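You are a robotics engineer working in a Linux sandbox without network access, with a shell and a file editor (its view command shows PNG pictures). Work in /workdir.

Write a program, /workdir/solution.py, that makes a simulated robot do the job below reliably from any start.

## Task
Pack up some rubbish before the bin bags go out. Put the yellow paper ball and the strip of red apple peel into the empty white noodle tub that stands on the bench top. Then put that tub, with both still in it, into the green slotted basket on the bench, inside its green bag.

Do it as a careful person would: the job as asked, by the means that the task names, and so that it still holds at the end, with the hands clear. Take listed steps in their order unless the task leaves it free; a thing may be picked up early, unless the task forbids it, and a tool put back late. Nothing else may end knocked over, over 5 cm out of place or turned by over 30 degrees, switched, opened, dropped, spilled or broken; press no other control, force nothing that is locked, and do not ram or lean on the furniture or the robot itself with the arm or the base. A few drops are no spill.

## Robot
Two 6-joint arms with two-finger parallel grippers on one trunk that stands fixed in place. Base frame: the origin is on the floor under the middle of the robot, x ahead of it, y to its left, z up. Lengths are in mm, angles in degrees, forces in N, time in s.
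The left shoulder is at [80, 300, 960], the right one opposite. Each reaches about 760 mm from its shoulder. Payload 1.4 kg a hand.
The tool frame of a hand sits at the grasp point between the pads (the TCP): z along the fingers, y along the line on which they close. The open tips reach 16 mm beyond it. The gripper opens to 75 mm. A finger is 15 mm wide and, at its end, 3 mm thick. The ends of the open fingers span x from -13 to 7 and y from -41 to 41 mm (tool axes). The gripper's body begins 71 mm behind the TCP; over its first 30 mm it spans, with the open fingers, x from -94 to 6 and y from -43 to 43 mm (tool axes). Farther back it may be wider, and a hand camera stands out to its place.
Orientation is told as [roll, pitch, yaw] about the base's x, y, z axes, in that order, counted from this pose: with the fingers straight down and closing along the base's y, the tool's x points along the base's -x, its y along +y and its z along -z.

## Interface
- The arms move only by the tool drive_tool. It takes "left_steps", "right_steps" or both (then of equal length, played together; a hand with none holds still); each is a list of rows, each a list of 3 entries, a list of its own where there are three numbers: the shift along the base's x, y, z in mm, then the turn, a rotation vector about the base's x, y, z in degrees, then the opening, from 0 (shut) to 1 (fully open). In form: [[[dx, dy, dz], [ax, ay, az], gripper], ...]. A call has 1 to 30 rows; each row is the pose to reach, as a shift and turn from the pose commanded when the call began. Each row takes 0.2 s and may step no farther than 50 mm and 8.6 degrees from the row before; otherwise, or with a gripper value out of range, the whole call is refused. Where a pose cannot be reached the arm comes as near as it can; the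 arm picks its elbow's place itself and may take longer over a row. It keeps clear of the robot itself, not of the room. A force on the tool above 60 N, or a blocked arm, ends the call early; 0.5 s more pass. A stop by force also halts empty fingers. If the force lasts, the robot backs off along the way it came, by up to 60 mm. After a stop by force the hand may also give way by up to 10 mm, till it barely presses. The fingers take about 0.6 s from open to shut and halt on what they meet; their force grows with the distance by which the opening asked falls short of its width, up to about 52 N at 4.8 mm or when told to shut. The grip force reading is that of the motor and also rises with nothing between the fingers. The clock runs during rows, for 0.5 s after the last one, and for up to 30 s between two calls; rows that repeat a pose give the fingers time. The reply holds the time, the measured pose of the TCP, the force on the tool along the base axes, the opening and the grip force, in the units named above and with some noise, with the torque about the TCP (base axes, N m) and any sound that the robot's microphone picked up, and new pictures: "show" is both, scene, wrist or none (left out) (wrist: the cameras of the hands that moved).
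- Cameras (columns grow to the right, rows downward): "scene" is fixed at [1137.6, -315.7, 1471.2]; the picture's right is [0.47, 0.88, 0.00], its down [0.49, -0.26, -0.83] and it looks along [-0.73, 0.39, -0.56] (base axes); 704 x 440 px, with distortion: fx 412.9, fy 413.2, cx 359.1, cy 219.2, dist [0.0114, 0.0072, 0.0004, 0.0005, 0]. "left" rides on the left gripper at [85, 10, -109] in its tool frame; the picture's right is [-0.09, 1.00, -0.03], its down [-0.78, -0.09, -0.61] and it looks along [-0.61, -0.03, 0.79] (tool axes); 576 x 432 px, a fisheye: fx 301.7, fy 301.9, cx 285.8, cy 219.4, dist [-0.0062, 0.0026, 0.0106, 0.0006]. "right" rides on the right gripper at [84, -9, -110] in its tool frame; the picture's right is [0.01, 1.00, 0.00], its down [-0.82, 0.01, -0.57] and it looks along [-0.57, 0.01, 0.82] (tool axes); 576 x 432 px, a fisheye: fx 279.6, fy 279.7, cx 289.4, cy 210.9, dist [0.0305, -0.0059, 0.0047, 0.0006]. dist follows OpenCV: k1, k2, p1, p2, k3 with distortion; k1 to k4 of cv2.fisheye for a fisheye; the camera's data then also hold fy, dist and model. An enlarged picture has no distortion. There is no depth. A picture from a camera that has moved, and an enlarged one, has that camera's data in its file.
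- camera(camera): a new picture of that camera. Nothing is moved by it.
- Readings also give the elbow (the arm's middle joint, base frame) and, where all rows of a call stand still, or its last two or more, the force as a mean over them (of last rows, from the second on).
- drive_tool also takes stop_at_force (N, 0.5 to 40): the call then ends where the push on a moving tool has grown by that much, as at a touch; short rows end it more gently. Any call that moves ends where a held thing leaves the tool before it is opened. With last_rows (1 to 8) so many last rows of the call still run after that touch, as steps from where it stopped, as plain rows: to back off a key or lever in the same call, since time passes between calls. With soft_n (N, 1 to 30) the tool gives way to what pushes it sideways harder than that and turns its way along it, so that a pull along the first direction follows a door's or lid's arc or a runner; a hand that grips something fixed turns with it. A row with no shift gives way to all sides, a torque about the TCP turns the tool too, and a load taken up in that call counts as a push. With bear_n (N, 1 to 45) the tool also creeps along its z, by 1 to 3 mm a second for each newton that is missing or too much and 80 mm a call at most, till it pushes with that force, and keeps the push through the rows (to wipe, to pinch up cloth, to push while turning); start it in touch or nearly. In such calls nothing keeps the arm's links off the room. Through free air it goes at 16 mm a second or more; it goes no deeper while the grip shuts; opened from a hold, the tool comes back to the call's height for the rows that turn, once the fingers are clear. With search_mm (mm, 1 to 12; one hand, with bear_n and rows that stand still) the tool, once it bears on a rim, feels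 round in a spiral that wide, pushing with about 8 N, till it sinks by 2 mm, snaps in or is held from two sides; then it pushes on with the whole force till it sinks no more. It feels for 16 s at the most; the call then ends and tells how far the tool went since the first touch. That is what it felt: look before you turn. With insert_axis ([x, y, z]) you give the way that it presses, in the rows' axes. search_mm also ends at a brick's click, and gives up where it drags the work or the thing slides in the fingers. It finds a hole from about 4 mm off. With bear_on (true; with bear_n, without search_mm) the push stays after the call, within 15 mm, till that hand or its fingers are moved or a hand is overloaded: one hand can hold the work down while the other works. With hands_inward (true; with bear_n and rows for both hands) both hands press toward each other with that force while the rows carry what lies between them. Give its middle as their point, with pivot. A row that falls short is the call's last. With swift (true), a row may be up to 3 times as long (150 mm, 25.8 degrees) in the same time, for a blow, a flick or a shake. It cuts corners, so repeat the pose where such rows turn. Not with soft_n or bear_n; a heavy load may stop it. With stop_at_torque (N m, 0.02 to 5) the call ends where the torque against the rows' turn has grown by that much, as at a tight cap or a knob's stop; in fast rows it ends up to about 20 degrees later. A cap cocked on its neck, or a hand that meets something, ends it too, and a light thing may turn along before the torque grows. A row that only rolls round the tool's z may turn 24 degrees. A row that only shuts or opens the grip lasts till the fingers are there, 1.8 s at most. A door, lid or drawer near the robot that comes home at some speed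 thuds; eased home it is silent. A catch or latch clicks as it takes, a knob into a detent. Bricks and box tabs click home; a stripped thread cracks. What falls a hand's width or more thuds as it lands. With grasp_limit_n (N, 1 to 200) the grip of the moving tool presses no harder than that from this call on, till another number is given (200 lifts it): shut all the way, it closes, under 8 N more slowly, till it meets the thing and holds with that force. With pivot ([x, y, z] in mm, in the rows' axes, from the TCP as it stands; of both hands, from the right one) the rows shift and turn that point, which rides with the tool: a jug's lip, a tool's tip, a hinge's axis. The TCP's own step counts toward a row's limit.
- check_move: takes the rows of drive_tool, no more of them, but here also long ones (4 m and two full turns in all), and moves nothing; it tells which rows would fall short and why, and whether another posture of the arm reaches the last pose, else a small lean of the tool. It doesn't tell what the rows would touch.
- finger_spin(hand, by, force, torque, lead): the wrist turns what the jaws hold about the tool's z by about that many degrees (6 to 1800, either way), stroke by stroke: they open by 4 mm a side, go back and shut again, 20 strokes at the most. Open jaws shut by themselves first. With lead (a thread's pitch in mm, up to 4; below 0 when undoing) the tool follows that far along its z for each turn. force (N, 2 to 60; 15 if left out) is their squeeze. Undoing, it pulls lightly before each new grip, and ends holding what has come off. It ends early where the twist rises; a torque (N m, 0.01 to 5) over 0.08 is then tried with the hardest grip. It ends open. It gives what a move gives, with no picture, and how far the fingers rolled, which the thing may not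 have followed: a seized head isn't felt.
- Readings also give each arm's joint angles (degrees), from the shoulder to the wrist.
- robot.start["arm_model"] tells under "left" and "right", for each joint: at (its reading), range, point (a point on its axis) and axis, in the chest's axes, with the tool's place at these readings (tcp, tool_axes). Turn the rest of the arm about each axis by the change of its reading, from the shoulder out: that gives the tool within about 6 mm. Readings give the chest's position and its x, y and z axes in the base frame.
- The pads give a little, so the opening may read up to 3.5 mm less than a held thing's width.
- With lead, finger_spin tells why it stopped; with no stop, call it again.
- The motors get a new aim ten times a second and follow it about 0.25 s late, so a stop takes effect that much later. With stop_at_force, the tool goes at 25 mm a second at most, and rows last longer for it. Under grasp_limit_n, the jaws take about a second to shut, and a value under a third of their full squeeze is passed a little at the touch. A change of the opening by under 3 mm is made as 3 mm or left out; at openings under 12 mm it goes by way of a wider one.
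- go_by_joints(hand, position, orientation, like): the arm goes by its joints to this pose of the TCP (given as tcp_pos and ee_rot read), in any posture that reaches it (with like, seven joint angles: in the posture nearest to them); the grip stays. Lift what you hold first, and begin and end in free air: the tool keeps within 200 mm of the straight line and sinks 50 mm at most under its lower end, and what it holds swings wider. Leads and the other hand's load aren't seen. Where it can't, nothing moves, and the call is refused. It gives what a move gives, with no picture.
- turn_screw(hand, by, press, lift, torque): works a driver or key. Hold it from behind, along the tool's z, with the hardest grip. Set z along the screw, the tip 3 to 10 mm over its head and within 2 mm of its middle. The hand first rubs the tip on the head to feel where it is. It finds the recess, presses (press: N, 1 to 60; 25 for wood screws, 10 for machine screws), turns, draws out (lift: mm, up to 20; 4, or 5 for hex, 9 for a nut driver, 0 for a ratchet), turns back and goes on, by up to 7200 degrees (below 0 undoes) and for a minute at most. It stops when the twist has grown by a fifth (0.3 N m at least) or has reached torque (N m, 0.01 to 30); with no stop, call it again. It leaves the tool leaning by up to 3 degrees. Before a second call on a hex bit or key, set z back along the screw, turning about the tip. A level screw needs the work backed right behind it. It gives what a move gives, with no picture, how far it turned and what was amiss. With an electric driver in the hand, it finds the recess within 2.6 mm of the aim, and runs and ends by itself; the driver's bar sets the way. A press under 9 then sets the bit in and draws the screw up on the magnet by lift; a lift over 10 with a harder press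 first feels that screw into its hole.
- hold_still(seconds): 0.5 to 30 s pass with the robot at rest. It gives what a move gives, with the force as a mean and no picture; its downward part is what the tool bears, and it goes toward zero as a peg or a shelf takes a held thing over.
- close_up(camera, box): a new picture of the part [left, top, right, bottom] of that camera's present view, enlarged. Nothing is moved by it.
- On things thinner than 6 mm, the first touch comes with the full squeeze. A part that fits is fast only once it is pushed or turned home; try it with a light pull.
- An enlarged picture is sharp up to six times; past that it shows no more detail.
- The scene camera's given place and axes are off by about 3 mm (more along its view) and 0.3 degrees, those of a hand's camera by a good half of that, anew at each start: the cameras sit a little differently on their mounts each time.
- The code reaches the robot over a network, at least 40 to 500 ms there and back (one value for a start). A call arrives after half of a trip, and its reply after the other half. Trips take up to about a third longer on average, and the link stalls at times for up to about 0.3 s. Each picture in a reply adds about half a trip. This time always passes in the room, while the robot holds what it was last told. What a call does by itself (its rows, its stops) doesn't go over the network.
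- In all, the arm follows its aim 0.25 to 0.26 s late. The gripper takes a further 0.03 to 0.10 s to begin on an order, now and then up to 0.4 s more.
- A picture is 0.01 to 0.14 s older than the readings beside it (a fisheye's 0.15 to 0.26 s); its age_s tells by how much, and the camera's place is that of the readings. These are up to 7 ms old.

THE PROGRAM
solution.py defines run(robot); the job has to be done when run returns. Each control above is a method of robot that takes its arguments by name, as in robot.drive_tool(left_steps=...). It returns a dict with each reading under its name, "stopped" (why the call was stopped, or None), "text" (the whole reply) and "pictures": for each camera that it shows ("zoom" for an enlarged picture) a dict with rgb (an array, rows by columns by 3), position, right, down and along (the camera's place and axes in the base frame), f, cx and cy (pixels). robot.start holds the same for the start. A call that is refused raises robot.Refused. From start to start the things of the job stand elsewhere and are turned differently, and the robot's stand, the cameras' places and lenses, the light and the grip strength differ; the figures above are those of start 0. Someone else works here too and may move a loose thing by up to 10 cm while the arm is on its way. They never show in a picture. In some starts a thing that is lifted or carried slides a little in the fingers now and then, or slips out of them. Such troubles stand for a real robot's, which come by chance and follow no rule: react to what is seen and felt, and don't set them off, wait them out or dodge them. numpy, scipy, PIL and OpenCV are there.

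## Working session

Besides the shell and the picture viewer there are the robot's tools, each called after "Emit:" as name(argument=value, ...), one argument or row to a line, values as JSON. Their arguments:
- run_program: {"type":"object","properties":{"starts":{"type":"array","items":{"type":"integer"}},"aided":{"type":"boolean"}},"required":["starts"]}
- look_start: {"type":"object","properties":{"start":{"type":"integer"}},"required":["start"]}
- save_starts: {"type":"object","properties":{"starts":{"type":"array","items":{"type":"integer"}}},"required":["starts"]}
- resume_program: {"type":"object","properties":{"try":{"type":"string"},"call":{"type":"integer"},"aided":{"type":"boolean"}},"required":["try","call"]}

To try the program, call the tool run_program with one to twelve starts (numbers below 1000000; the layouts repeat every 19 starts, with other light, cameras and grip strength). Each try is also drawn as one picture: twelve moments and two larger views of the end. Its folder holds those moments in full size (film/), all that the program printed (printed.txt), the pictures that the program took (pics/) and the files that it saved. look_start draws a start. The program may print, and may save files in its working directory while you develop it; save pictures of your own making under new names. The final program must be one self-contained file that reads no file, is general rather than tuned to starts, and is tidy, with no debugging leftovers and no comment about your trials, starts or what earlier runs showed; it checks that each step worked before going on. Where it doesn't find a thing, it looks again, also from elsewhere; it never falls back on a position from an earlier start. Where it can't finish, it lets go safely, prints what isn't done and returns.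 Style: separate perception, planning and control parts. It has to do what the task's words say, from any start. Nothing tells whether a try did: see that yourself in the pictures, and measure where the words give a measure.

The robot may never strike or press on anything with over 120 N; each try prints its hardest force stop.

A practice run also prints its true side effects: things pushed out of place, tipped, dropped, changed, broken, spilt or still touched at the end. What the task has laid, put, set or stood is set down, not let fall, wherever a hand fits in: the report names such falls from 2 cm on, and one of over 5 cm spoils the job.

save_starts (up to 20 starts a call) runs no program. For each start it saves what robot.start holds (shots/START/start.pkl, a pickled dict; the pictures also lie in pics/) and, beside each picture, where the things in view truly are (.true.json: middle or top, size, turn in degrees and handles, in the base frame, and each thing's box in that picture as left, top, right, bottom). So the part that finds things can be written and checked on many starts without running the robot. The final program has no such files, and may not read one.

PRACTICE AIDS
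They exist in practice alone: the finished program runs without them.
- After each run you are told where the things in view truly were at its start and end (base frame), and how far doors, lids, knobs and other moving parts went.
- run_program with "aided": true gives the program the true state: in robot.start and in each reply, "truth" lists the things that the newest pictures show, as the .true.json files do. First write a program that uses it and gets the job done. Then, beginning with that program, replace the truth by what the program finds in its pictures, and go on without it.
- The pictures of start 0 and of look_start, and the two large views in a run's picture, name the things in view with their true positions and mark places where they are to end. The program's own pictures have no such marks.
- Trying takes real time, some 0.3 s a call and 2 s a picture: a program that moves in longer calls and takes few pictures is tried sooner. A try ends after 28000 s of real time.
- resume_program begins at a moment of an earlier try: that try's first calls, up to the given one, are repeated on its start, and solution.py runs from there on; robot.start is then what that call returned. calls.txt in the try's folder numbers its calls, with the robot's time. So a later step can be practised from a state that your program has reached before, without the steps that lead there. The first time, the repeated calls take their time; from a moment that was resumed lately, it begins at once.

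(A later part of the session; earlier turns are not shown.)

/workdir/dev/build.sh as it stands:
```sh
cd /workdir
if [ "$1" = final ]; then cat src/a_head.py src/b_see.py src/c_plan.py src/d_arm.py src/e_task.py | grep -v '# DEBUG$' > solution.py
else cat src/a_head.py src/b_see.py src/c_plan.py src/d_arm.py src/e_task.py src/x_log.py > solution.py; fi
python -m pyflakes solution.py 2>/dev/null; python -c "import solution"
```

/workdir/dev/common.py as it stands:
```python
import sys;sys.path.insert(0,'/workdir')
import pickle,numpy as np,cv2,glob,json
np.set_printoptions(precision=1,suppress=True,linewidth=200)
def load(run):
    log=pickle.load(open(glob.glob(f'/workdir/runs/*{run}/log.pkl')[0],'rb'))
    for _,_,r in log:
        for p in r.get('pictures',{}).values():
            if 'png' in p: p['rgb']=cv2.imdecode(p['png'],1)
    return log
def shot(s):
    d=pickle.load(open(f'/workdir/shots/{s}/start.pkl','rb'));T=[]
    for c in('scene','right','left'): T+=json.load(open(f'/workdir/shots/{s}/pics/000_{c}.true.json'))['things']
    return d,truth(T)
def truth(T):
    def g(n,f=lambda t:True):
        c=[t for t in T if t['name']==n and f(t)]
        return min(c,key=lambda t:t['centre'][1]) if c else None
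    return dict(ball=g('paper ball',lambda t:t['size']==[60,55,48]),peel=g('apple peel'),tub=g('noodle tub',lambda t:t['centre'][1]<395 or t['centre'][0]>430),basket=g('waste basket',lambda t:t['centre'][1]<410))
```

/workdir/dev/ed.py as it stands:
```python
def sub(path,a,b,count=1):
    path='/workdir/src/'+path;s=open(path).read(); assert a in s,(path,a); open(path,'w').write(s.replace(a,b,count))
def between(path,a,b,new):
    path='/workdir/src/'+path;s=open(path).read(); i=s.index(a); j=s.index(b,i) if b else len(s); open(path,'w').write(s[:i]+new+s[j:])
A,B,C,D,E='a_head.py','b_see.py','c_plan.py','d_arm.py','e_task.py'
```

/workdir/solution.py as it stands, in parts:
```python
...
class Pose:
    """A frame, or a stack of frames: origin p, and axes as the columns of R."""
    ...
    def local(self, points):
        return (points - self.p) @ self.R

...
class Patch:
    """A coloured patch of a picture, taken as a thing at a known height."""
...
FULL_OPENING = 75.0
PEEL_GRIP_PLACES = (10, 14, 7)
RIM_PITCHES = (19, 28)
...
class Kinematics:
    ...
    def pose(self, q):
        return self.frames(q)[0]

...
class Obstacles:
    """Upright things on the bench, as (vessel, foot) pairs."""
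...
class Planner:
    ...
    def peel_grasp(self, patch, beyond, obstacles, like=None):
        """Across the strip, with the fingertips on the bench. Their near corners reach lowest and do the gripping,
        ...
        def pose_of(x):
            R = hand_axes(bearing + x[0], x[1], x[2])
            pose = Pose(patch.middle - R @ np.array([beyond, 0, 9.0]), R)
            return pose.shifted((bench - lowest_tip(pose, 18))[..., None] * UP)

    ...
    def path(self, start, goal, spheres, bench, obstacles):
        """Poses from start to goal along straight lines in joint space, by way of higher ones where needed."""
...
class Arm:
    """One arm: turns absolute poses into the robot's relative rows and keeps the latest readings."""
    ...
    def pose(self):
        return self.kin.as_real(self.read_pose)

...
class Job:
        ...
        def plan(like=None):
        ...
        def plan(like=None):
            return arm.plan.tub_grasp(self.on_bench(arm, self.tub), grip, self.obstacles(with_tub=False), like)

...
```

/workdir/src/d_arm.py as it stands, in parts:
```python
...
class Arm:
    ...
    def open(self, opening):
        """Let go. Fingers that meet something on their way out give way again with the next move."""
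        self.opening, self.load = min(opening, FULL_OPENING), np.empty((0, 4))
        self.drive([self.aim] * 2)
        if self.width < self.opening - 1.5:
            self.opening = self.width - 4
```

Emit:
run_program(
  starts=[84,85,86,87,88,89,90,91,92,93,94,95],
  aided=true,
)

```text
start 84: the program ran to its end; ended at 158 s after 78 calls; force stops 0; side effects: none; picture: runs/018_start84/film.png
truly, at the start (base frame, mm): paper ball middle [651.0, -103.0, 789.0], turned 21.0 degrees; noodle tub middle [473.0, 57.0, 808.0], turned 68.0 degrees; apple peel middle [456.0, -62.0, 771.0], turned -52.0 degrees; waste basket middle [563.0, 265.0, 871.0], turned 44.0 degrees; black bin's bag middle [377.0, 496.0, 911.0]; black waste bin middle [374.0, 501.0, 885.0], turned 44.0 degrees; black bin's bag drawstring middle [378.0, 499.0, 934.0]; green basket's bag middle [562.0, 266.0, 904.0]; green basket's bag drawstring middle [564.0, 274.0, 907.0]; waste basket middle [658.0, 525.0, 871.0], turned 44.0 degrees
truly, at the end (base frame, mm): paper ball middle [546.0, 258.0, 828.0], turned 68.0 degrees; noodle tub middle [560.0, 271.0, 840.0], turned 112.0 degrees; apple peel middle [535.0, 282.0, 798.0], turned 50.0 degrees; waste basket middle [560.0, 274.0, 871.0], turned 45.0 degrees; black bin's bag drawstring middle [378.0, 499.0, 934.0]; black bin's bag middle [377.0, 496.0, 911.0]; black waste bin middle [374.0, 501.0, 885.0], turned 44.0 degrees; green basket's bag drawstring middle [557.0, 278.0, 918.0]; green basket's bag middle [556.0, 274.0, 890.0]
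truly, parts that move: spray bottle trigger turns from 0 (shut) to 20 (open) degrees: -0 at the start, -0 to -0 on the way, -0 at the end

start 85: the program ran to its end; ended at 154 s after 84 calls; force stops 0; side effects: none; picture: runs/018_start85/film.png
truly, at the start (base frame, mm): paper ball middle [639.0, -202.0, 790.0], turned -146.0 degrees; noodle tub middle [444.0, 0.0, 809.0], turned 67.0 degrees; apple peel middle [526.0, -125.0, 772.0], turned 153.0 degrees; waste basket middle [501.0, 271.0, 872.0], turned 47.0 degrees; green basket's bag middle [499.0, 271.0, 905.0]; green basket's bag drawstring middle [501.0, 280.0, 905.0]; black bin's bag middle [304.0, 493.0, 912.0]; black waste bin middle [301.0, 498.0, 886.0], turned 47.0 degrees; black bin's bag drawstring middle [305.0, 496.0, 935.0]; outer folded bag strip middle [662.0, 121.0, 778.0], its own corners [[546.0, 85.0, 767.0], [634.0, 3.0, 767.0], [707.0, 81.0, 767.0], [619.0, 163.0, 767.0]], 37% lying open; bin bag roll middle [676.0, 136.0, 785.0], turned -43.0 degrees; inner folded bag strip middle [676.0, 136.0, 783.0], its own corners [[620.0, 163.0, 767.0], [707.0, 82.0, 767.0], [722.0, 97.0, 767.0], [634.0, 179.0, 767.0]], 15% lying open; waste basket middle [584.0, 535.0, 872.0], turned 47.0 degrees; paper ball middle [745.0, -40.0, 788.0], turned -21.0 degrees
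truly, at the end (base frame, mm): paper ball middle [498.0, 275.0, 815.0], turned -81.0 degrees; noodle tub middle [503.0, 264.0, 829.0], turned 96.0 degrees; apple peel middle [519.0, 240.0, 790.0], turned -155.0 degrees; waste basket middle [500.0, 267.0, 872.0], turned 47.0 degrees; black bin's bag drawstring middle [305.0, 496.0, 935.0]; black bin's bag middle [304.0, 493.0, 912.0]; green basket's bag drawstring middle [497.0, 277.0, 910.0]; black waste bin middle [301.0, 498.0, 886.0], turned 47.0 degrees; green basket's bag middle [497.0, 269.0, 893.0]
truly, parts that move: spray bottle trigger turns from 0 (shut) to 20 (open) degrees: -0 at the start, -0 to -0 on the way, -0 at the end

start 86: the program ran to its end; ended at 154 s after 80 calls; force stops 0; side effects: none; picture: runs/018_start86/film.png
truly, at the start (base frame, mm): paper ball middle [515.0, -164.0, 778.0], turned -72.0 degrees; noodle tub middle [487.0, 6.0, 797.0], turned 137.0 degrees; apple peel middle [500.0, -230.0, 760.0], turned 98.0 degrees; waste basket middle [526.0, 230.0, 860.0], turned 48.0 degrees; black bin's bag middle [326.0, 450.0, 899.0]; black waste bin middle [324.0, 455.0, 874.0], turned 48.0 degrees; black bin's bag drawstring middle [327.0, 453.0, 923.0]; noodle tub middle [325.0, 448.0, 802.0], turned 87.0 degrees; green basket's bag middle [524.0, 230.0, 893.0]; green basket's bag drawstring middle [525.0, 239.0, 896.0]; waste basket middle [606.0, 495.0, 860.0], turned 48.0 degrees; outer folded bag strip middle [689.0, 82.0, 766.0], its own corners [[573.0, 44.0, 755.0], [661.0, -37.0, 755.0], [734.0, 42.0, 755.0], [645.0, 123.0, 755.0]], 37% lying open; bin bag roll middle [702.0, 97.0, 773.0], turned -42.0 degrees; inner folded bag strip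 middle [702.0, 96.0, 771.0], its own corners [[645.0, 124.0, 755.0], [734.0, 43.0, 755.0], [749.0, 58.0, 756.0], [660.0, 139.0, 756.0]], 15% lying open
truly, at the end (base frame, mm): paper ball middle [518.0, 243.0, 804.0], turned 60.0 degrees; noodle tub middle [525.0, 229.0, 824.0], turned 167.0 degrees; apple peel middle [543.0, 227.0, 785.0], turned -107.0 degrees; waste basket middle [526.0, 230.0, 860.0], turned 48.0 degrees; black bin's bag drawstring middle [327.0, 453.0, 923.0]; black bin's bag middle [326.0, 450.0, 899.0]; black waste bin middle [324.0, 455.0, 874.0], turned 48.0 degrees; green basket's bag drawstring middle [520.0, 234.0, 907.0]; green basket's bag middle [522.0, 231.0, 878.0]; noodle tub middle [325.0, 448.0, 802.0], turned 87.0 degrees
truly, parts that move: spray bottle trigger turns from 0 (shut) to 20 (open) degrees: -0 at the start, -0 to -0 on the way, -0 at the end

start 87: the program ran to its end; ended at 160 s after 79 calls; force stops 0; side effects: none; picture: runs/018_start87/film.png
truly, at the start (base frame, mm): paper ball middle [670.0, -35.0, 786.0], turned -107.0 degrees; noodle tub middle [497.0, 118.0, 805.0], turned -40.0 degrees; apple peel middle [415.0, 48.0, 768.0], turned -147.0 degrees; waste basket middle [540.0, 350.0, 868.0], turned 42.0 degrees; green basket's bag middle [539.0, 351.0, 901.0]; green basket's bag drawstring middle [541.0, 359.0, 904.0]; black bin's bag middle [365.0, 590.0, 908.0]; black waste bin middle [362.0, 594.0, 882.0], turned 42.0 degrees; black bin's bag drawstring middle [366.0, 593.0, 931.0]; outer folded bag strip middle [688.0, 187.0, 774.0], its own corners [[569.0, 161.0, 763.0], [648.0, 71.0, 763.0], [728.0, 143.0, 763.0], [648.0, 232.0, 763.0]], 37% lying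 open; bin bag roll middle [703.0, 200.0, 781.0], turned -48.0 degrees; inner folded bag strip middle [702.0, 200.0, 779.0], its own corners [[649.0, 233.0, 763.0], [729.0, 143.0, 763.0], [745.0, 157.0, 763.0], [665.0, 247.0, 763.0]], 15% lying open
truly, at the end (base frame, mm): paper ball middle [556.0, 333.0, 830.0], turned -67.0 degrees; noodle tub middle [539.0, 344.0, 843.0], turned -12.0 degrees; apple peel middle [508.0, 358.0, 804.0], turned -137.0 degrees; waste basket middle [540.0, 350.0, 868.0], turned 42.0 degrees; green basket's bag drawstring middle [532.0, 351.0, 919.0]; green basket's bag middle [536.0, 352.0, 886.0]; black bin's bag drawstring middle [366.0, 593.0, 931.0]; black bin's bag middle [365.0, 590.0, 908.0]; black waste bin middle [362.0, 594.0, 882.0], turned 42.0 degrees
truly, parts that move: spray bottle trigger turns from 0 (shut) to 20 (open) degrees: -0 at the start, -0 to -0 on the way, -0 at the end

start 88: the program ran to its end; ended at 156 s after 88 calls; force stops 0; side effects: none; picture: runs/018_start88/film.png
truly, at the start (base frame, mm): paper ball middle [646.0, -160.0, 791.0], turned -127.0 degrees; noodle tub middle [407.0, 55.0, 810.0], turned -142.0 degrees; apple peel middle [422.0, -84.0, 773.0], turned -147.0 degrees; waste basket middle [471.0, 264.0, 873.0], turned 42.0 degrees; black bin's bag drawstring middle [293.0, 504.0, 936.0]; black bin's bag middle [292.0, 501.0, 912.0]; black waste bin middle [290.0, 506.0, 887.0], turned 42.0 degrees; noodle tub middle [290.0, 500.0, 815.0], turned 82.0 degrees; greasy napkin middle [291.0, 498.0, 806.0], turned 167.0 degrees; green basket's bag drawstring middle [471.0, 273.0, 909.0]; green basket's bag middle [469.0, 265.0, 906.0]; waste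 basket middle [574.0, 521.0, 873.0], turned 42.0 degrees; paper ball middle [690.0, -65.0, 789.0], turned -25.0 degrees
truly, at the end (base frame, mm): paper ball middle [453.0, 244.0, 840.0], turned -24.0 degrees; noodle tub middle [474.0, 257.0, 852.0], turned -101.0 degrees; apple peel middle [449.0, 274.0, 810.0], turned -134.0 degrees; waste basket middle [471.0, 264.0, 873.0], turned 42.0 degrees; black bin's bag drawstring middle [293.0, 504.0, 936.0]; green basket's bag drawstring middle [467.0, 263.0, 921.0]; black bin's bag middle [292.0, 501.0, 912.0]; green basket's bag middle [467.0, 265.0, 893.0]; black waste bin middle [290.0, 506.0, 887.0], turned 42.0 degrees; noodle tub middle [290.0, 500.0, 815.0], turned 82.0 degrees; waste basket middle [574.0, 521.0, 873.0], turned 42.0 degrees
truly, parts that move: spray bottle trigger turns from 0 (shut) to 20 (open) degrees: -0 at the start, -0 to -0 on the way, -0 at the end

start 89: the program ran to its end; ended at 153 s after 76 calls; force stops 0; side effects: none; picture: runs/018_start89/film.png
truly, at the start (base frame, mm): paper ball middle [543.0, 4.0, 792.0], turned -53.0 degrees; noodle tub middle [386.0, 90.0, 810.0], turned 131.0 degrees; apple peel middle [491.0, -142.0, 773.0], turned 52.0 degrees; waste basket middle [426.0, 361.0, 873.0], turned 51.0 degrees; outer folded bag strip middle [597.0, 222.0, 780.0], its own corners [[483.0, 178.0, 768.0], [576.0, 102.0, 768.0], [644.0, 185.0, 768.0], [551.0, 261.0, 768.0]], 37% lying open; bin bag roll middle [610.0, 237.0, 787.0], turned -39.0 degrees; inner folded bag strip middle [609.0, 237.0, 784.0], its own corners [[551.0, 261.0, 768.0], [644.0, 185.0, 768.0], [658.0, 202.0, 769.0], [565.0, 278.0, 769.0]], 15% lying open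; green basket's bag middle [424.0, 361.0, 906.0]; green basket's bag drawstring middle [425.0, 370.0, 907.0]; paper ball middle [690.0, 66.0, 790.0], turned -17.0 degrees; sponge middle [688.0, 327.0, 784.0]; orange peel middle [741.0, 172.0, 774.0], turned 40.0 degrees; spray bottle middle [659.0, 491.0, 903.0], turned -139.0 degrees; paper cup middle [823.0, 282.0, 824.0], turned 71.0 degrees; spray bottle trigger middle [687.0, 515.0, 993.0], turned to -0.0 degrees (shut 0.0, open 20.0); water bottle middle [837.0, 447.0, 874.0], turned 91.0 degrees
truly, at the end (base frame, mm): paper ball middle [438.0, 354.0, 815.0], turned -33.0 degrees; noodle tub middle [425.0, 360.0, 834.0], turned 166.0 degrees; apple peel middle [410.0, 348.0, 794.0], turned 99.0 degrees; waste basket middle [426.0, 360.0, 873.0], turned 51.0 degrees; green basket's bag drawstring middle [428.0, 369.0, 915.0]; green basket's bag middle [424.0, 360.0, 892.0]; black bin's bag drawstring middle [216.0, 573.0, 937.0]; black bin's bag middle [215.0, 570.0, 913.0]; black waste bin middle [212.0, 574.0, 888.0], turned 51.0 degrees
truly, parts that move: spray bottle trigger turns from 0 (shut) to 20 (open) degrees: -0 at the start, -0 to -0 on the way, -0 at the end

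start 90: the program ran to its end; ended at 187 s after 106 calls; force stops 0; side effects: none; picture: runs/018_start90/film.png
truly, at the start (base frame, mm): paper ball middle [700.0, -309.0, 783.0], turned 127.0 degrees; noodle tub middle [619.0, -183.0, 802.0], turned 116.0 degrees; apple peel middle [523.0, -237.0, 764.0], turned -68.0 degrees; waste basket middle [595.0, 167.0, 864.0], turned 42.0 degrees; black bin's bag middle [417.0, 405.0, 904.0]; black waste bin middle [415.0, 409.0, 879.0], turned 42.0 degrees; black bin's bag drawstring middle [418.0, 408.0, 928.0]; green basket's bag middle [593.0, 167.0, 898.0]; green basket's bag drawstring middle [596.0, 176.0, 900.0]; waste basket middle [700.0, 423.0, 864.0], turned 42.0 degrees; outer folded bag strip middle [744.0, 4.0, 771.0], its own corners [[625.0, -23.0, 759.0], [705.0, -111.0, 759.0], [785.0, -40.0, 760.0], [704.0, 49.0, 760.0]], 37% lying open; bin bag roll middle [758.0, 18.0, 778.0], turned -48.0 degrees; inner folded bag strip middle [758.0, 18.0, 775.0], its own corners [[704.0, 50.0, 760.0], [785.0, -39.0, 760.0], [801.0, -25.0, 760.0], [720.0, 64.0, 760.0]], 15% lying open
truly, at the end (base frame, mm): paper ball middle [593.0, 169.0, 813.0], turned 145.0 degrees; noodle tub middle [597.0, 169.0, 828.0], turned 139.0 degrees; apple peel middle [573.0, 186.0, 786.0], turned 42.0 degrees; waste basket middle [595.0, 167.0, 864.0], turned 42.0 degrees; black bin's bag drawstring middle [418.0, 408.0, 928.0]; black bin's bag middle [417.0, 405.0, 904.0]; black waste bin middle [415.0, 409.0, 879.0], turned 42.0 degrees; green basket's bag drawstring middle [598.0, 174.0, 907.0]; green basket's bag middle [594.0, 168.0, 883.0]
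truly, parts that move: spray bottle trigger turns from 0 (shut) to 20 (open) degrees: -0 at the start, -0 to -0 on the way, -0 at the end

start 91: the program ran to its end; ended at 169 s after 80 calls; force stops 0; side effects: none; picture: runs/018_start91/film.png
truly, at the start (base frame, mm): paper ball middle [623.0, -141.0, 778.0], turned -20.0 degrees; noodle tub middle [413.0, 76.0, 797.0], turned 2.0 degrees; apple peel middle [550.0, -194.0, 760.0], turned -41.0 degrees; waste basket middle [516.0, 285.0, 859.0], turned 47.0 degrees; black bin's bag middle [319.0, 507.0, 900.0]; green basket's bag middle [515.0, 286.0, 893.0]; black waste bin middle [316.0, 512.0, 874.0], turned 47.0 degrees; green basket's bag drawstring middle [516.0, 294.0, 895.0]; black bin's bag drawstring middle [320.0, 510.0, 923.0]; waste basket middle [599.0, 550.0, 859.0], turned 47.0 degrees; outer folded bag strip middle [678.0, 136.0, 766.0], its own corners [[562.0, 99.0, 754.0], [650.0, 18.0, 754.0], [723.0, 96.0, 755.0], [635.0, 178.0, 755.0]], 37% lying open; bin bag roll middle [692.0, 151.0, 773.0], turned -43.0 degrees; inner folded bag strip middle [692.0, 151.0, 771.0], its own corners [[636.0, 178.0, 755.0], [723.0, 97.0, 755.0], [738.0, 112.0, 755.0], [650.0, 194.0, 755.0]], 15% lying open
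truly, at the end (base frame, mm): paper ball middle [491.0, 283.0, 810.0], turned 54.0 degrees; noodle tub middle [513.0, 281.0, 824.0], turned 17.0 degrees; apple peel middle [515.0, 290.0, 784.0], turned 115.0 degrees; waste basket middle [515.0, 286.0, 859.0], turned 47.0 degrees; black bin's bag drawstring middle [320.0, 510.0, 923.0]; black bin's bag middle [319.0, 507.0, 900.0]; green basket's bag drawstring middle [507.0, 288.0, 911.0]; black waste bin middle [316.0, 512.0, 874.0], turned 47.0 degrees; green basket's bag middle [511.0, 287.0, 879.0]
truly, parts that move: spray bottle trigger turns from 0 (shut) to 20 (open) degrees: -0 at the start, -0 to -0 on the way, -0 at the end

start 92: the program ran to its end; ended at 136 s after 76 calls; force stops 0; side effects: none; picture: runs/018_start92/film.png
truly, at the start (base frame, mm): paper ball middle [644.0, -186.0, 776.0], turned 74.0 degrees; noodle tub middle [466.0, -79.0, 795.0], turned 40.0 degrees; apple peel middle [517.0, -205.0, 757.0], turned -115.0 degrees; waste basket middle [512.0, 257.0, 857.0], turned 40.0 degrees; black bin's bag middle [343.0, 502.0, 898.0]; black waste bin middle [340.0, 506.0, 872.0], turned 40.0 degrees; green basket's bag middle [510.0, 258.0, 891.0]; green basket's bag drawstring middle [513.0, 266.0, 893.0]; black bin's bag drawstring middle [344.0, 504.0, 921.0]; waste basket middle [625.0, 510.0, 857.0], turned 40.0 degrees; paper ball middle [718.0, -80.0, 776.0], turned -27.0 degrees; outer folded bag strip middle [654.0, 90.0, 764.0], its own corners [[535.0, 67.0, 752.0], [612.0, -24.0, 752.0], [694.0, 45.0, 753.0], [616.0, 136.0, 753.0]], 37% lying open; bin bag roll middle [670.0, 103.0, 771.0], turned -50.0 degrees; inner folded bag strip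 middle [670.0, 103.0, 768.0], its own corners [[617.0, 137.0, 753.0], [694.0, 45.0, 753.0], [711.0, 59.0, 753.0], [633.0, 150.0, 753.0]], 15% lying open
truly, at the end (base frame, mm): paper ball middle [495.0, 256.0, 806.0], turned 170.0 degrees; noodle tub middle [514.0, 257.0, 822.0], turned 75.0 degrees; apple peel middle [534.0, 281.0, 792.0], turned -60.0 degrees; waste basket middle [513.0, 256.0, 857.0], turned 41.0 degrees; black bin's bag drawstring middle [344.0, 504.0, 921.0]; black bin's bag middle [343.0, 502.0, 898.0]; green basket's bag drawstring middle [517.0, 266.0, 898.0]; black waste bin middle [340.0, 506.0, 872.0], turned 40.0 degrees; green basket's bag middle [511.0, 258.0, 877.0]
truly, parts that move: spray bottle trigger turns from 0 (shut) to 20 (open) degrees: -0 at the start, -0 to -0 on the way, -0 at the end

start 93: the program ran to its end; ended at 151 s after 79 calls; force stops 0; side effects: none; picture: runs/018_start93/film.png
truly, at the start (base frame, mm): paper ball middle [635.0, -83.0, 783.0], turned -6.0 degrees; noodle tub middle [444.0, 82.0, 802.0], turned 122.0 degrees; apple peel middle [557.0, -191.0, 764.0], turned 60.0 degrees; waste basket middle [519.0, 284.0, 864.0], turned 45.0 degrees; green basket's bag middle [517.0, 284.0, 898.0]; black bin's bag middle [328.0, 512.0, 904.0]; green basket's bag drawstring middle [519.0, 293.0, 900.0]; black waste bin middle [325.0, 516.0, 879.0], turned 45.0 degrees; black bin's bag drawstring middle [329.0, 514.0, 928.0]; waste basket middle [609.0, 546.0, 864.0], turned 45.0 degrees; outer folded bag strip middle [676.0, 130.0, 771.0], its own corners [[559.0, 97.0, 759.0], [644.0, 12.0, 759.0], [719.0, 89.0, 760.0], [634.0, 173.0, 760.0]], 37% lying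 open; bin bag roll middle [690.0, 144.0, 778.0], turned -45.0 degrees; inner folded bag strip middle [690.0, 144.0, 775.0], its own corners [[635.0, 173.0, 760.0], [720.0, 89.0, 760.0], [735.0, 104.0, 760.0], [650.0, 188.0, 760.0]], 15% lying open
truly, at the end (base frame, mm): paper ball middle [499.0, 286.0, 812.0], turned 70.0 degrees; noodle tub middle [519.0, 285.0, 828.0], turned 156.0 degrees; apple peel middle [528.0, 281.0, 793.0], turned 88.0 degrees; waste basket middle [518.0, 284.0, 864.0], turned 45.0 degrees; black bin's bag drawstring middle [329.0, 514.0, 928.0]; black bin's bag middle [328.0, 512.0, 904.0]; green basket's bag drawstring middle [517.0, 292.0, 908.0]; black waste bin middle [325.0, 516.0, 879.0], turned 45.0 degrees; green basket's bag middle [515.0, 285.0, 884.0]
truly, parts that move: spray bottle trigger turns from 0 (shut) to 20 (open) degrees: -0 at the start, -0 to -0 on the way, -0 at the end

start 94: the program ran to its end; ended at 131 s after 76 calls; force stops 0; side effects: none; picture: runs/018_start94/film.png
truly, at the start (base frame, mm): paper ball middle [535.0, -186.0, 791.0], turned -68.0 degrees; noodle tub middle [432.0, 22.0, 809.0], turned -159.0 degrees; apple peel middle [526.0, -59.0, 772.0], turned -151.0 degrees; waste basket middle [512.0, 254.0, 872.0], turned 43.0 degrees; black bin's bag middle [333.0, 491.0, 912.0]; black waste bin middle [330.0, 495.0, 887.0], turned 43.0 degrees; black bin's bag drawstring middle [333.0, 494.0, 936.0]; green basket's bag middle [510.0, 255.0, 905.0]; green basket's bag drawstring middle [513.0, 263.0, 906.0]; waste basket middle [615.0, 511.0, 872.0], turned 43.0 degrees; paper ball middle [731.0, -75.0, 788.0], turned -25.0 degrees; outer folded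 bag strip middle [661.0, 92.0, 779.0], its own corners [[543.0, 65.0, 767.0], [624.0, -24.0, 767.0], [703.0, 49.0, 767.0], [621.0, 137.0, 767.0]], 37% lying open; bin bag roll middle [676.0, 106.0, 786.0], turned -47.0 degrees; inner folded bag strip middle [676.0, 106.0, 783.0], its own corners [[622.0, 138.0, 767.0], [703.0, 49.0, 767.0], [719.0, 64.0, 768.0], [638.0, 152.0, 768.0]], 15% lying open; spray bottle middle [740.0, 378.0, 902.0], turned -147.0 degrees
truly, at the end (base frame, mm): paper ball middle [528.0, 244.0, 822.0], turned -76.0 degrees; noodle tub middle [510.0, 254.0, 836.0], turned -124.0 degrees; apple peel middle [481.0, 255.0, 802.0], turned -129.0 degrees; waste basket middle [512.0, 254.0, 872.0], turned 43.0 degrees; black bin's bag drawstring middle [333.0, 494.0, 935.0]; black bin's bag middle [333.0, 491.0, 912.0]; green basket's bag drawstring middle [513.0, 261.0, 915.0]; black waste bin middle [330.0, 495.0, 887.0], turned 43.0 degrees; green basket's bag middle [509.0, 255.0, 891.0]
truly, parts that move: spray bottle trigger turns from 0 (shut) to 20 (open) degrees: -0 at the start, -0 to -0 on the way, -0 at the end

start 95: the program ran to its end; ended at 160 s after 77 calls; force stops 0; side effects: none; picture: runs/018_start95/film.png
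truly, at the start (base frame, mm): paper ball middle [667.0, -192.0, 784.0], turned -10.0 degrees; noodle tub middle [466.0, 57.0, 803.0], turned -34.0 degrees; apple peel middle [570.0, -241.0, 766.0], turned -175.0 degrees; waste basket middle [543.0, 267.0, 865.0], turned 39.0 degrees; black bin's bag middle [379.0, 515.0, 905.0]; black waste bin middle [376.0, 520.0, 880.0], turned 39.0 degrees; black bin's bag drawstring middle [380.0, 518.0, 929.0]; green basket's bag middle [541.0, 268.0, 899.0]; green basket's bag drawstring middle [544.0, 276.0, 901.0]; waste basket middle [661.0, 518.0, 865.0], turned 39.0 degrees; paper ball middle [742.0, -74.0, 781.0], turned -29.0 degrees; outer folded bag strip middle [682.0, 97.0, 772.0], its own corners [[562.0, 77.0, 760.0], [638.0, -16.0, 760.0], [721.0, 51.0, 761.0], [645.0, 144.0, 761.0]], 37% lying open; bin bag roll middle [698.0, 110.0, 779.0], turned -51.0 degrees; inner folded bag strip middle [698.0, 110.0, 776.0], its own corners [[646.0, 145.0, 760.0], [721.0, 52.0, 761.0], [738.0, 65.0, 761.0], [662.0, 158.0, 761.0]], 15% lying open
truly, at the end (base frame, mm): paper ball middle [518.0, 272.0, 814.0], turned 121.0 degrees; noodle tub middle [538.0, 272.0, 830.0], turned 6.0 degrees; apple peel middle [551.0, 263.0, 798.0], turned -117.0 degrees; waste basket middle [540.0, 272.0, 865.0], turned 40.0 degrees; black bin's bag drawstring middle [380.0, 518.0, 929.0]; black bin's bag middle [379.0, 515.0, 905.0]; green basket's bag drawstring middle [540.0, 280.0, 911.0]; black waste bin middle [376.0, 520.0, 880.0], turned 39.0 degrees; green basket's bag middle [539.0, 273.0, 883.0]
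truly, parts that move: spray bottle trigger turns from 0 (shut) to 20 (open) degrees: -0 at the start, -0 to -0 on the way, -0 at the end
```

```bash
cd /workdir; python dev/ev.py 018 | cut -c1-220
```

```text
== runs/018_start84
#15w46 ball[-1,3,2]h26t0 | #22w43 ball[9,-3,-13]h47t6 | #23w51 ball[-9,-3,-19]h28t0 tub[-3,-3,0]h43t0 | #24w51 ball[-7,7,17]h45t3 | #25w64 ball[-2,1,-17]h28t0 | #40w8 peel[-11,-7,-1]h5t47 | #46w8 ball[0,-6,0]h28t0 | #47w
== runs/018_start85
#15w43 ball[1,4,0]h24t1 | #22w39 ball[-2,6,-17]h42t14 | #23w49 ball[-1,5,-14]h28t0 tub[1,-5,0]h43t0 | #24w49 ball[4,-5,17]h45t4 | #25w61 ball[1,-2,-17]h28t0 | #45w11 peel[-2,-3,0]h6t11 | #52w11 peel[-2,-13,-22]h32t44 | #
== runs/018_start86
#22w45 ball[-5,8,-19]h51t15 | #25w59 ball[-2,-1,-22]h28t0 | #49w13 peel[2,-12,-17]h17t21 | #50w19 peel[0,1,-7]h10t15 | #75w13 ball[14,7,-9]h59t17 peel[20,20,-14]h41t49 tub[0,-1,-6]h78t17 | #76w13 tub[1,-1,-8]h70t20
== runs/018_start87
#22w41 ball[9,-8,-19]h47t15 | #23w41 ball[1,4,6]h53t14 | #24w50 ball[-1,-7,-25]h28t0 | #40w12 peel[-4,4,-1]h5t48 | #47w12 peel[-13,5,-17]h12t31 | #50w17 peel[1,4,-2]h9t48 | #51w17 tub[2,-7,0]h43t0 | #74w14 tub[1,0,-4]h88
== runs/018_start88
#17w42 ball[-2,5,1]h25t0 | #26w40 ball[-3,6,-18]h47t9 | #27w48 ball[-4,0,-19]h28t0 | #45w12 peel[6,-7,-2]h4t56 | #49w11 peel[-28,10,2]h130t75 | #54w11 peel[13,3,-14]h26t79 tub[5,3,0]h43t0 | #55w17 peel[-1,9,-16]h10t166 |
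== runs/018_start89
#22w47 ball[5,-2,-16]h46t9 | #23w56 ball[-1,-2,-18]h28t0 | #39w12 peel[-6,5,-2]h3t56 | #46w11 peel[-8,3,-16]h13t57 | #47w18 peel[3,-2,-6]h7t57 tub[5,-3,0]h42t0 | #49w30 tub[4,-2,0]h42t0 | #63w4 peel[3,2,1]h8t57 tub[5,1,1
== runs/018_start90
#22w45 ball[1,-8,-16]h47t10 | #23w57 ball[-7,-2,-19]h28t0 | #39w8 peel[-11,0,0]h5t41 | #46w0 peel[-13,12,-19]h9t167 | #48w14 peel[0,-4,0]h9t168 tub[5,-4,0]h43t0 | #74w2 peel[0,6,1]h10t169 tub[3,11,1]h44t1 | #79w2 tub[2,-
    TROUBLE the right arm was stopped: stopped in row 4 (right hand): the held thing left the tool; the commanded pose is now the measured one
== runs/018_start91
#15w46 ball[-1,0,4]h28t11 | #22w40 ball[-3,5,-16]h49t17 | #25w51 ball[-2,-1,-18]h30t7 tub[1,-6,0]h43t0 | #42w11 peel[-5,-6,-1]h5t47 | #49w11 peel[13,-4,-14]h17t31 | #50w17 peel[2,2,-8]h9t48 | #66w3 ball[18,1,2]h30t2 tub[
== runs/018_start92
#22w41 ball[-3,4,-17]h42t8 | #23w56 ball[-3,1,-11]h31t4 tub[-3,-1,3]h46t4 | #24w56 tub[3,0,-3]h43t0 | #39w10 peel[7,-2,-1]h4t54 | #46w10 peel[12,-6,-18]h17t41 | #47w16 peel[2,1,-9]h8t56 | #48w16 ball[-5,1,0]h28t0 tub[-3,
== runs/018_start93
#22w43 ball[-5,6,-18]h42t8 | #23w43 ball[3,1,7]h49t8 | #24w52 ball[-3,0,-21]h28t0 | #48w13 peel[8,-11,-14]h17t28 | #49w19 peel[6,-2,-9]h8t47 tub[2,-3,0]h43t0 | #51w31 tub[-7,6,0]h43t0 | #65w4 ball[10,-7,1]h29t0 | #74w14 
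== runs/018_start94
#22w48 ball[4,-5,-15]h53t19 | #23w59 ball[4,-8,-23]h30t2 | #39w10 peel[-2,4,0]h5t41 | #46w10 peel[-7,10,-13]h13t28 | #47w16 peel[0,3,-5]h8t47 | #49w28 tub[2,-6,0]h42t0 | #71w14 peel[-1,0,-4]h47t54 tub[1,-1,-5]h80t17 | #7
== runs/018_start95
#22w43 ball[-5,5,-20]h50t7 | #23w54 ball[-2,0,-22]h28t0 | #24w54 ball[4,-8,12]h40t2 | #25w66 ball[1,-1,-12]h28t0 | #46w13 peel[8,-8,-18]h42t31 | #47w19 peel[2,5,-33]h9t48 | #64w3 tub[-4,1,36]h79t1 | #71w2 basket[-3,5,0]h
```

```bash
cd /workdir; cat > dev/grips.py <<'X'
from common import *
import re
R=[]
for d in sorted(sum((glob.glob(f'runs/{a}*') for a in sys.argv[1:]),[])):
    log=pickle.load(open(d+'/log.pkl','rb'));it=None;peel=False
    for l in open(d+'/out.txt'):
        if l.startswith('sight the'): peel='peel' in l
        if l.startswith('in tool'): it=np.array(l[9:-2].split(),float)
        if l.startswith('grasp ['): gn=np.array(re.findall(r'\[([^\]]*)\]',l)[1].split(),float)
        m=re.match(r'  #(\d+) .* w(\S+) g(\S+)',l)
        if m and it is not None and peel and 'grasp_limit_n' in log[int(m[1])][1]:
            n=int(m[1]);a=truth(log[n-1][2]['truth'])['peel'];b=truth(log[n][2]['truth'])['peel'];c=truth(log[n+1][2]['truth'])['peel']
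            lost=any('left the tool' in (x[2].get('stopped') or '') for x in log[n:n+9])
            if a and b and a['tilt']<10: R.append((it[0],f"{d[5:]:12} {it} {gn} w{m[2]} t{b['tilt']},{c and c['tilt']} {'LOST'*lost}"))
            it=None
for _,s in sorted(R): print(s)
X
python dev/grips.py 009 010 011 012 017 018
```

```text
Traceback (most recent call last):
  File "/workdir/dev/grips.py", line 12, in <module>
    n=int(m[1]);a=truth(log[n-1][2]['truth'])['peel'];b=truth(log[n][2]['truth'])['peel'];c=truth(log[n+1][2]['truth'])['peel']
                                                                                                  ~~~^^^^^
IndexError: list index out of range
```

```bash
cd /workdir; sed -i 's/c=truth(log\[n+1\]\[2\]/c=truth(log[min(n+1,len(log)-1)][2]/' dev/grips.py; python dev/grips.py 009 010 011 012 017 018
```

```text
010_start69  [-8.7  1.5 10.7] [-1.   4.1  1.3] w13.8 t0,1 
009_start64  [-4.3  0.4 11.5] [23.7 13.7 -0.9] w13.8 t2,2 
011_start74  [-1.8  0.7 10.8] [46.1 10.5 -1.5] w9.2 t55,55 LOST
010_start66  [-1.   1.6 10.4] [-51.3   8.    0.8] w12.9 t0,1 
012_start80  [-0.9  0.8  9.9] [-43.7   6.3   0.2] w13.8 t0,0 
017_start74  [-0.7 -3.3 10.2] [45.2  8.8 -0.8] w9.4 t59,63 
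010_start67  [-0.5 -0.8  9.6] [88.8  5.  -0. ] w13.7 t1,0 
011_start76  [-0.5  1.  10.1] [-3.3  8.8  0. ] w13.5 t0,1 
011_start77  [-0.1  2.   9.6] [-70.7   5.   -0. ] w10.8 t47,47 
011_start75  [ 0.2 -1.3 10.6] [ 4.1 14.2 -0.1] w10.6 t39,39 
011_start79  [0.2 2.  9.6] [-66.   5.  -0.] w10.9 t46,45 
011_start72  [0.6 0.2 9.8] [-49.6   5.7   0.1] w12.5 t24,24 
017_start73  [ 0.8 -1.6  9.3] [-118.    -0.4   -0.7] w12.9 t4,3 
012_start74  [ 0.9 -2.8  9.9] [45.2  8.8 -0.9] w9.7 t59,59 
011_start73  [ 1.  -0.8 11.7] [54.  17.5  4.1] w8.2 t57,56 LOST
017_start81  [1.2 1.9 9.9] [-108.2    3.4    1.4] w10.9 t44,43 
012_start82  [ 1.4 -1.  12.9] [-45.6  25.3   5.7] w7.5 t63,63 
010_start65  [ 1.5  1.1 10.2] [-89.5  -6.5   0.6] w10.7 t43,42 
009_start61  [1.6 0.1 9.9] [-43.9   8.6   0.9] w14.4 t0,1 
011_start78  [ 2.5 -2.2 10.7] [-29.8  18.2   1.9] w13.7 t1,1 
012_start81  [2.8 0.6 9.8] [-107.9    3.4    1.3] w10.9 t39,38 
010_start68  [ 4.4 -1.4  9.9] [-4.9 28.  -1.7] w13.5 t5,5 
010_start71  [ 4.5 -1.9 10.4] [-71.9  10.2   3.8] w11.1 t44,44 
009_start63  [ 5.5 -0.  10.9] [-46.8  25.9   5.9] w13.3 t0,1 
018_start88  [ 5.5 -0.1  9.6] [-1.   6.8  1.5] w11.6 t56,62 
017_start73  [ 7.1 -0.2  9. ] [ 8.8  7.5 -0.1] w12.9 t7,12 
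018_start93  [9.  0.2 8.7] [44.5 13.4 -1.6] w12.8 t0,0 
018_start89  [ 9.8 -1.   8.5] [29.8  7.   0. ] w11.5 t56,62 
018_start92  [10.9  0.6 10.1] [44.2  4.4  4.9] w10.5 t54,54 
018_start91  [11.2  5.6  8.6] [-51.1   7.2   0. ] w11.1 t47,48 
018_start86  [13.   0.   8.2] [-91.1   7.   -0. ] w12.9 t1,0 
018_start95  [13.1  0.8  7.4] [-3.4 12.8  0.1] w13.1 t0,1 
018_start85  [13.3 -1.5  8.6] [-50.8   6.6   0.1] w11.1 t11,11 
018_start87  [13.7 -1.6  3.8] [-6.2 30.6 -0.5] w11.9 t48,49 
018_start84  [14.7  1.8  8.3] [-86.6   5.5   0. ] w8.4 t47,47 
018_start94  [15.5 -0.8  6.1] [ 3.8 16.9  0.1] w9.9 t41,41 
018_start90  [15.8 -1.3  9.5] [-75.3   4.7   4.1] w8.0 t41,41 LOST
```

```bash
cd /workdir/dev; python - <<'X'
from ed import *
sub(C,'pose = Pose(patch.middle - R @ np.array([beyond, 0, 9.0]), R)','pose = Pose(patch.middle - R[..., 0] * (beyond + 0.2 * x[1])[..., None] - R[..., 2] * 9, R)')
sub(C,'PEEL_GRIP_PLACES = (10, 14, 7)','PEEL_GRIP_PLACES = (4, 9, 6, 12)')
X
cd ..; sh dev/build.sh; python - <<'X'
import sys; sys.path.insert(0,'dev')
from common import *
import solution as S
d,T=shot(3)
class R: start=d
a=S.Arm(R,'right');c=np.array(T['peel']['centre'],float)
g=a.plan.peel_grasp(S.Patch(c+300*S.UP,c,T['peel']['yaw'],40,10,20,.5,-1,1,0),4,S.Obstacles([]));print(g.numbers,g.pose.local(c),g.cost)
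X
ls runs/018_start95; cat runs/018_start95/printed.txt; grep -h -E "^(basket|end lag|in basket|Done|Not)" runs/018*/out.txt | cut -c1-150 | sed -e "s/<class '<run_path>.//g"
```

```text
[-64.9   9.4   1.4] [ 5.9 -0.   9.1] 2.21787212939378
calls.txt
film
film.png
log.pkl
out.txt
pics
printed.txt
solution.py
basket [561.8 268.2 762.5] [562.2 267.8 761.7] [ 2.8  1.8 -5.8]
end lag [ 2.5 -0.7  4. ]
in basket [-14.1   6.3  35.7] [ 6.2 13.9 55.3] 0.9714285714285714 [Peel'>]
Done.
basket [494.2 266.2 769.1] [504.  265.2 768.5] [ 4.4 -2.3 -2.7]
end lag [ 0.5  1.1 -0.2]
in basket [  4.8  16.6 -12.8] [ 4.  13.4 55.6] 0.7857142857142857 [Ball'>, Peel'>]
Done.
basket [525.5 231.2 752.9] [528.5 228.2 752.8] [-4.2  2.  -2.5]
end lag [ 2.4 -3.3  3.5]
in basket [-10.3  -1.1  28.2] [ 7.8 15.  54.8] 1.0 [Peel'>]
Done.
basket [536.5 343.2 766.3] [536.8 341.8 765.2] [2.2 1.5 4.6]
end lag [ 3.2 -1.2  4.9]
in basket [-2.6  1.8 43.8] [ 6.6 15.1 54.9] 0.9714285714285714 [Ball'>, Peel'>]
Done.
basket [472.8 254.2 777.6] [473.5 253.8 774.8] [2.6 2.5 2.3]
end lag [ 1.9 -1.2 -0.6]
in basket [-5.1  3.8 21.2] [ 9.5 12.9 55. ] 0.9428571428571428 [Ball'>, Peel'>]
Done.
basket [427.5 359.5 765.6] [425.5 356.  764.4] [ 6.7 -4.9 -0.8]
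end lag [1.  2.1 0.4]
in basket [-2.6  7.2 13.5] [  7.4 -12.4  55.4] 1.0 [Ball'>, Peel'>]
Done.
basket [594.2 176.2 751.8] [594.5 175.  752.5] [ 1.9 -3.4 -1.7]
end lag [ 2.1 -3.3  0.7]
in basket [-7.9  9.8 29.9] [10.4 -4.1 56.2] 0.9285714285714286 [Ball'>, Peel'>]
Done.
basket [516.5 274.2 758.1] [515.  276.  758.3] [ 2.9  3.2 -0.7]
end lag [2.3 0.1 1.8]
in basket [-1.7 -3.3 20.6] [ 7.2 15.4 54.7] 0.9142857142857143 [Ball'>, Peel'>]
Done.
basket [512.8 257.5 750.7] [519.2 258.8 751.5] [ 1.4  0.5 -2.7]
end lag [1.6 0.3 0.7]
in basket [ 1.4 16.7 26. ] [  0.  -12.7  55.9] 1.0 [Ball'>, Peel'>]
Done.
basket [520.  287.  761.1] [519.2 288.8 759.4] [ 4.9 -0.7 -6.8]
end lag [ 2.3 -1.7  1.3]
in basket [-12.1  -2.6  22.3] [ 9.9 15.6 54.3] 0.9857142857142858 [Ball'>, Peel'>]
Done.
basket [509.5 266.  766.6] [507.  259.8 765.8] [ 6.  -7.3  2.3]
end lag [ 1.5 -0.9  1.5]
in basket [ 4.6 20.5 30.3] [ -2.5 -10.8  56.2] 1.0 [Ball'>, Peel'>]
Done.
basket [530.  268.5 763.3] [535.2 263.  761.7] [ 4.6  5.6 -5.7]
end lag [ 1.7 -0.7 -2.1]
in basket [-2.5  7.1 21.1] [ 6.2 14.6 55.1] 0.9428571428571428 [Ball'>, Peel'>]
Done.
```

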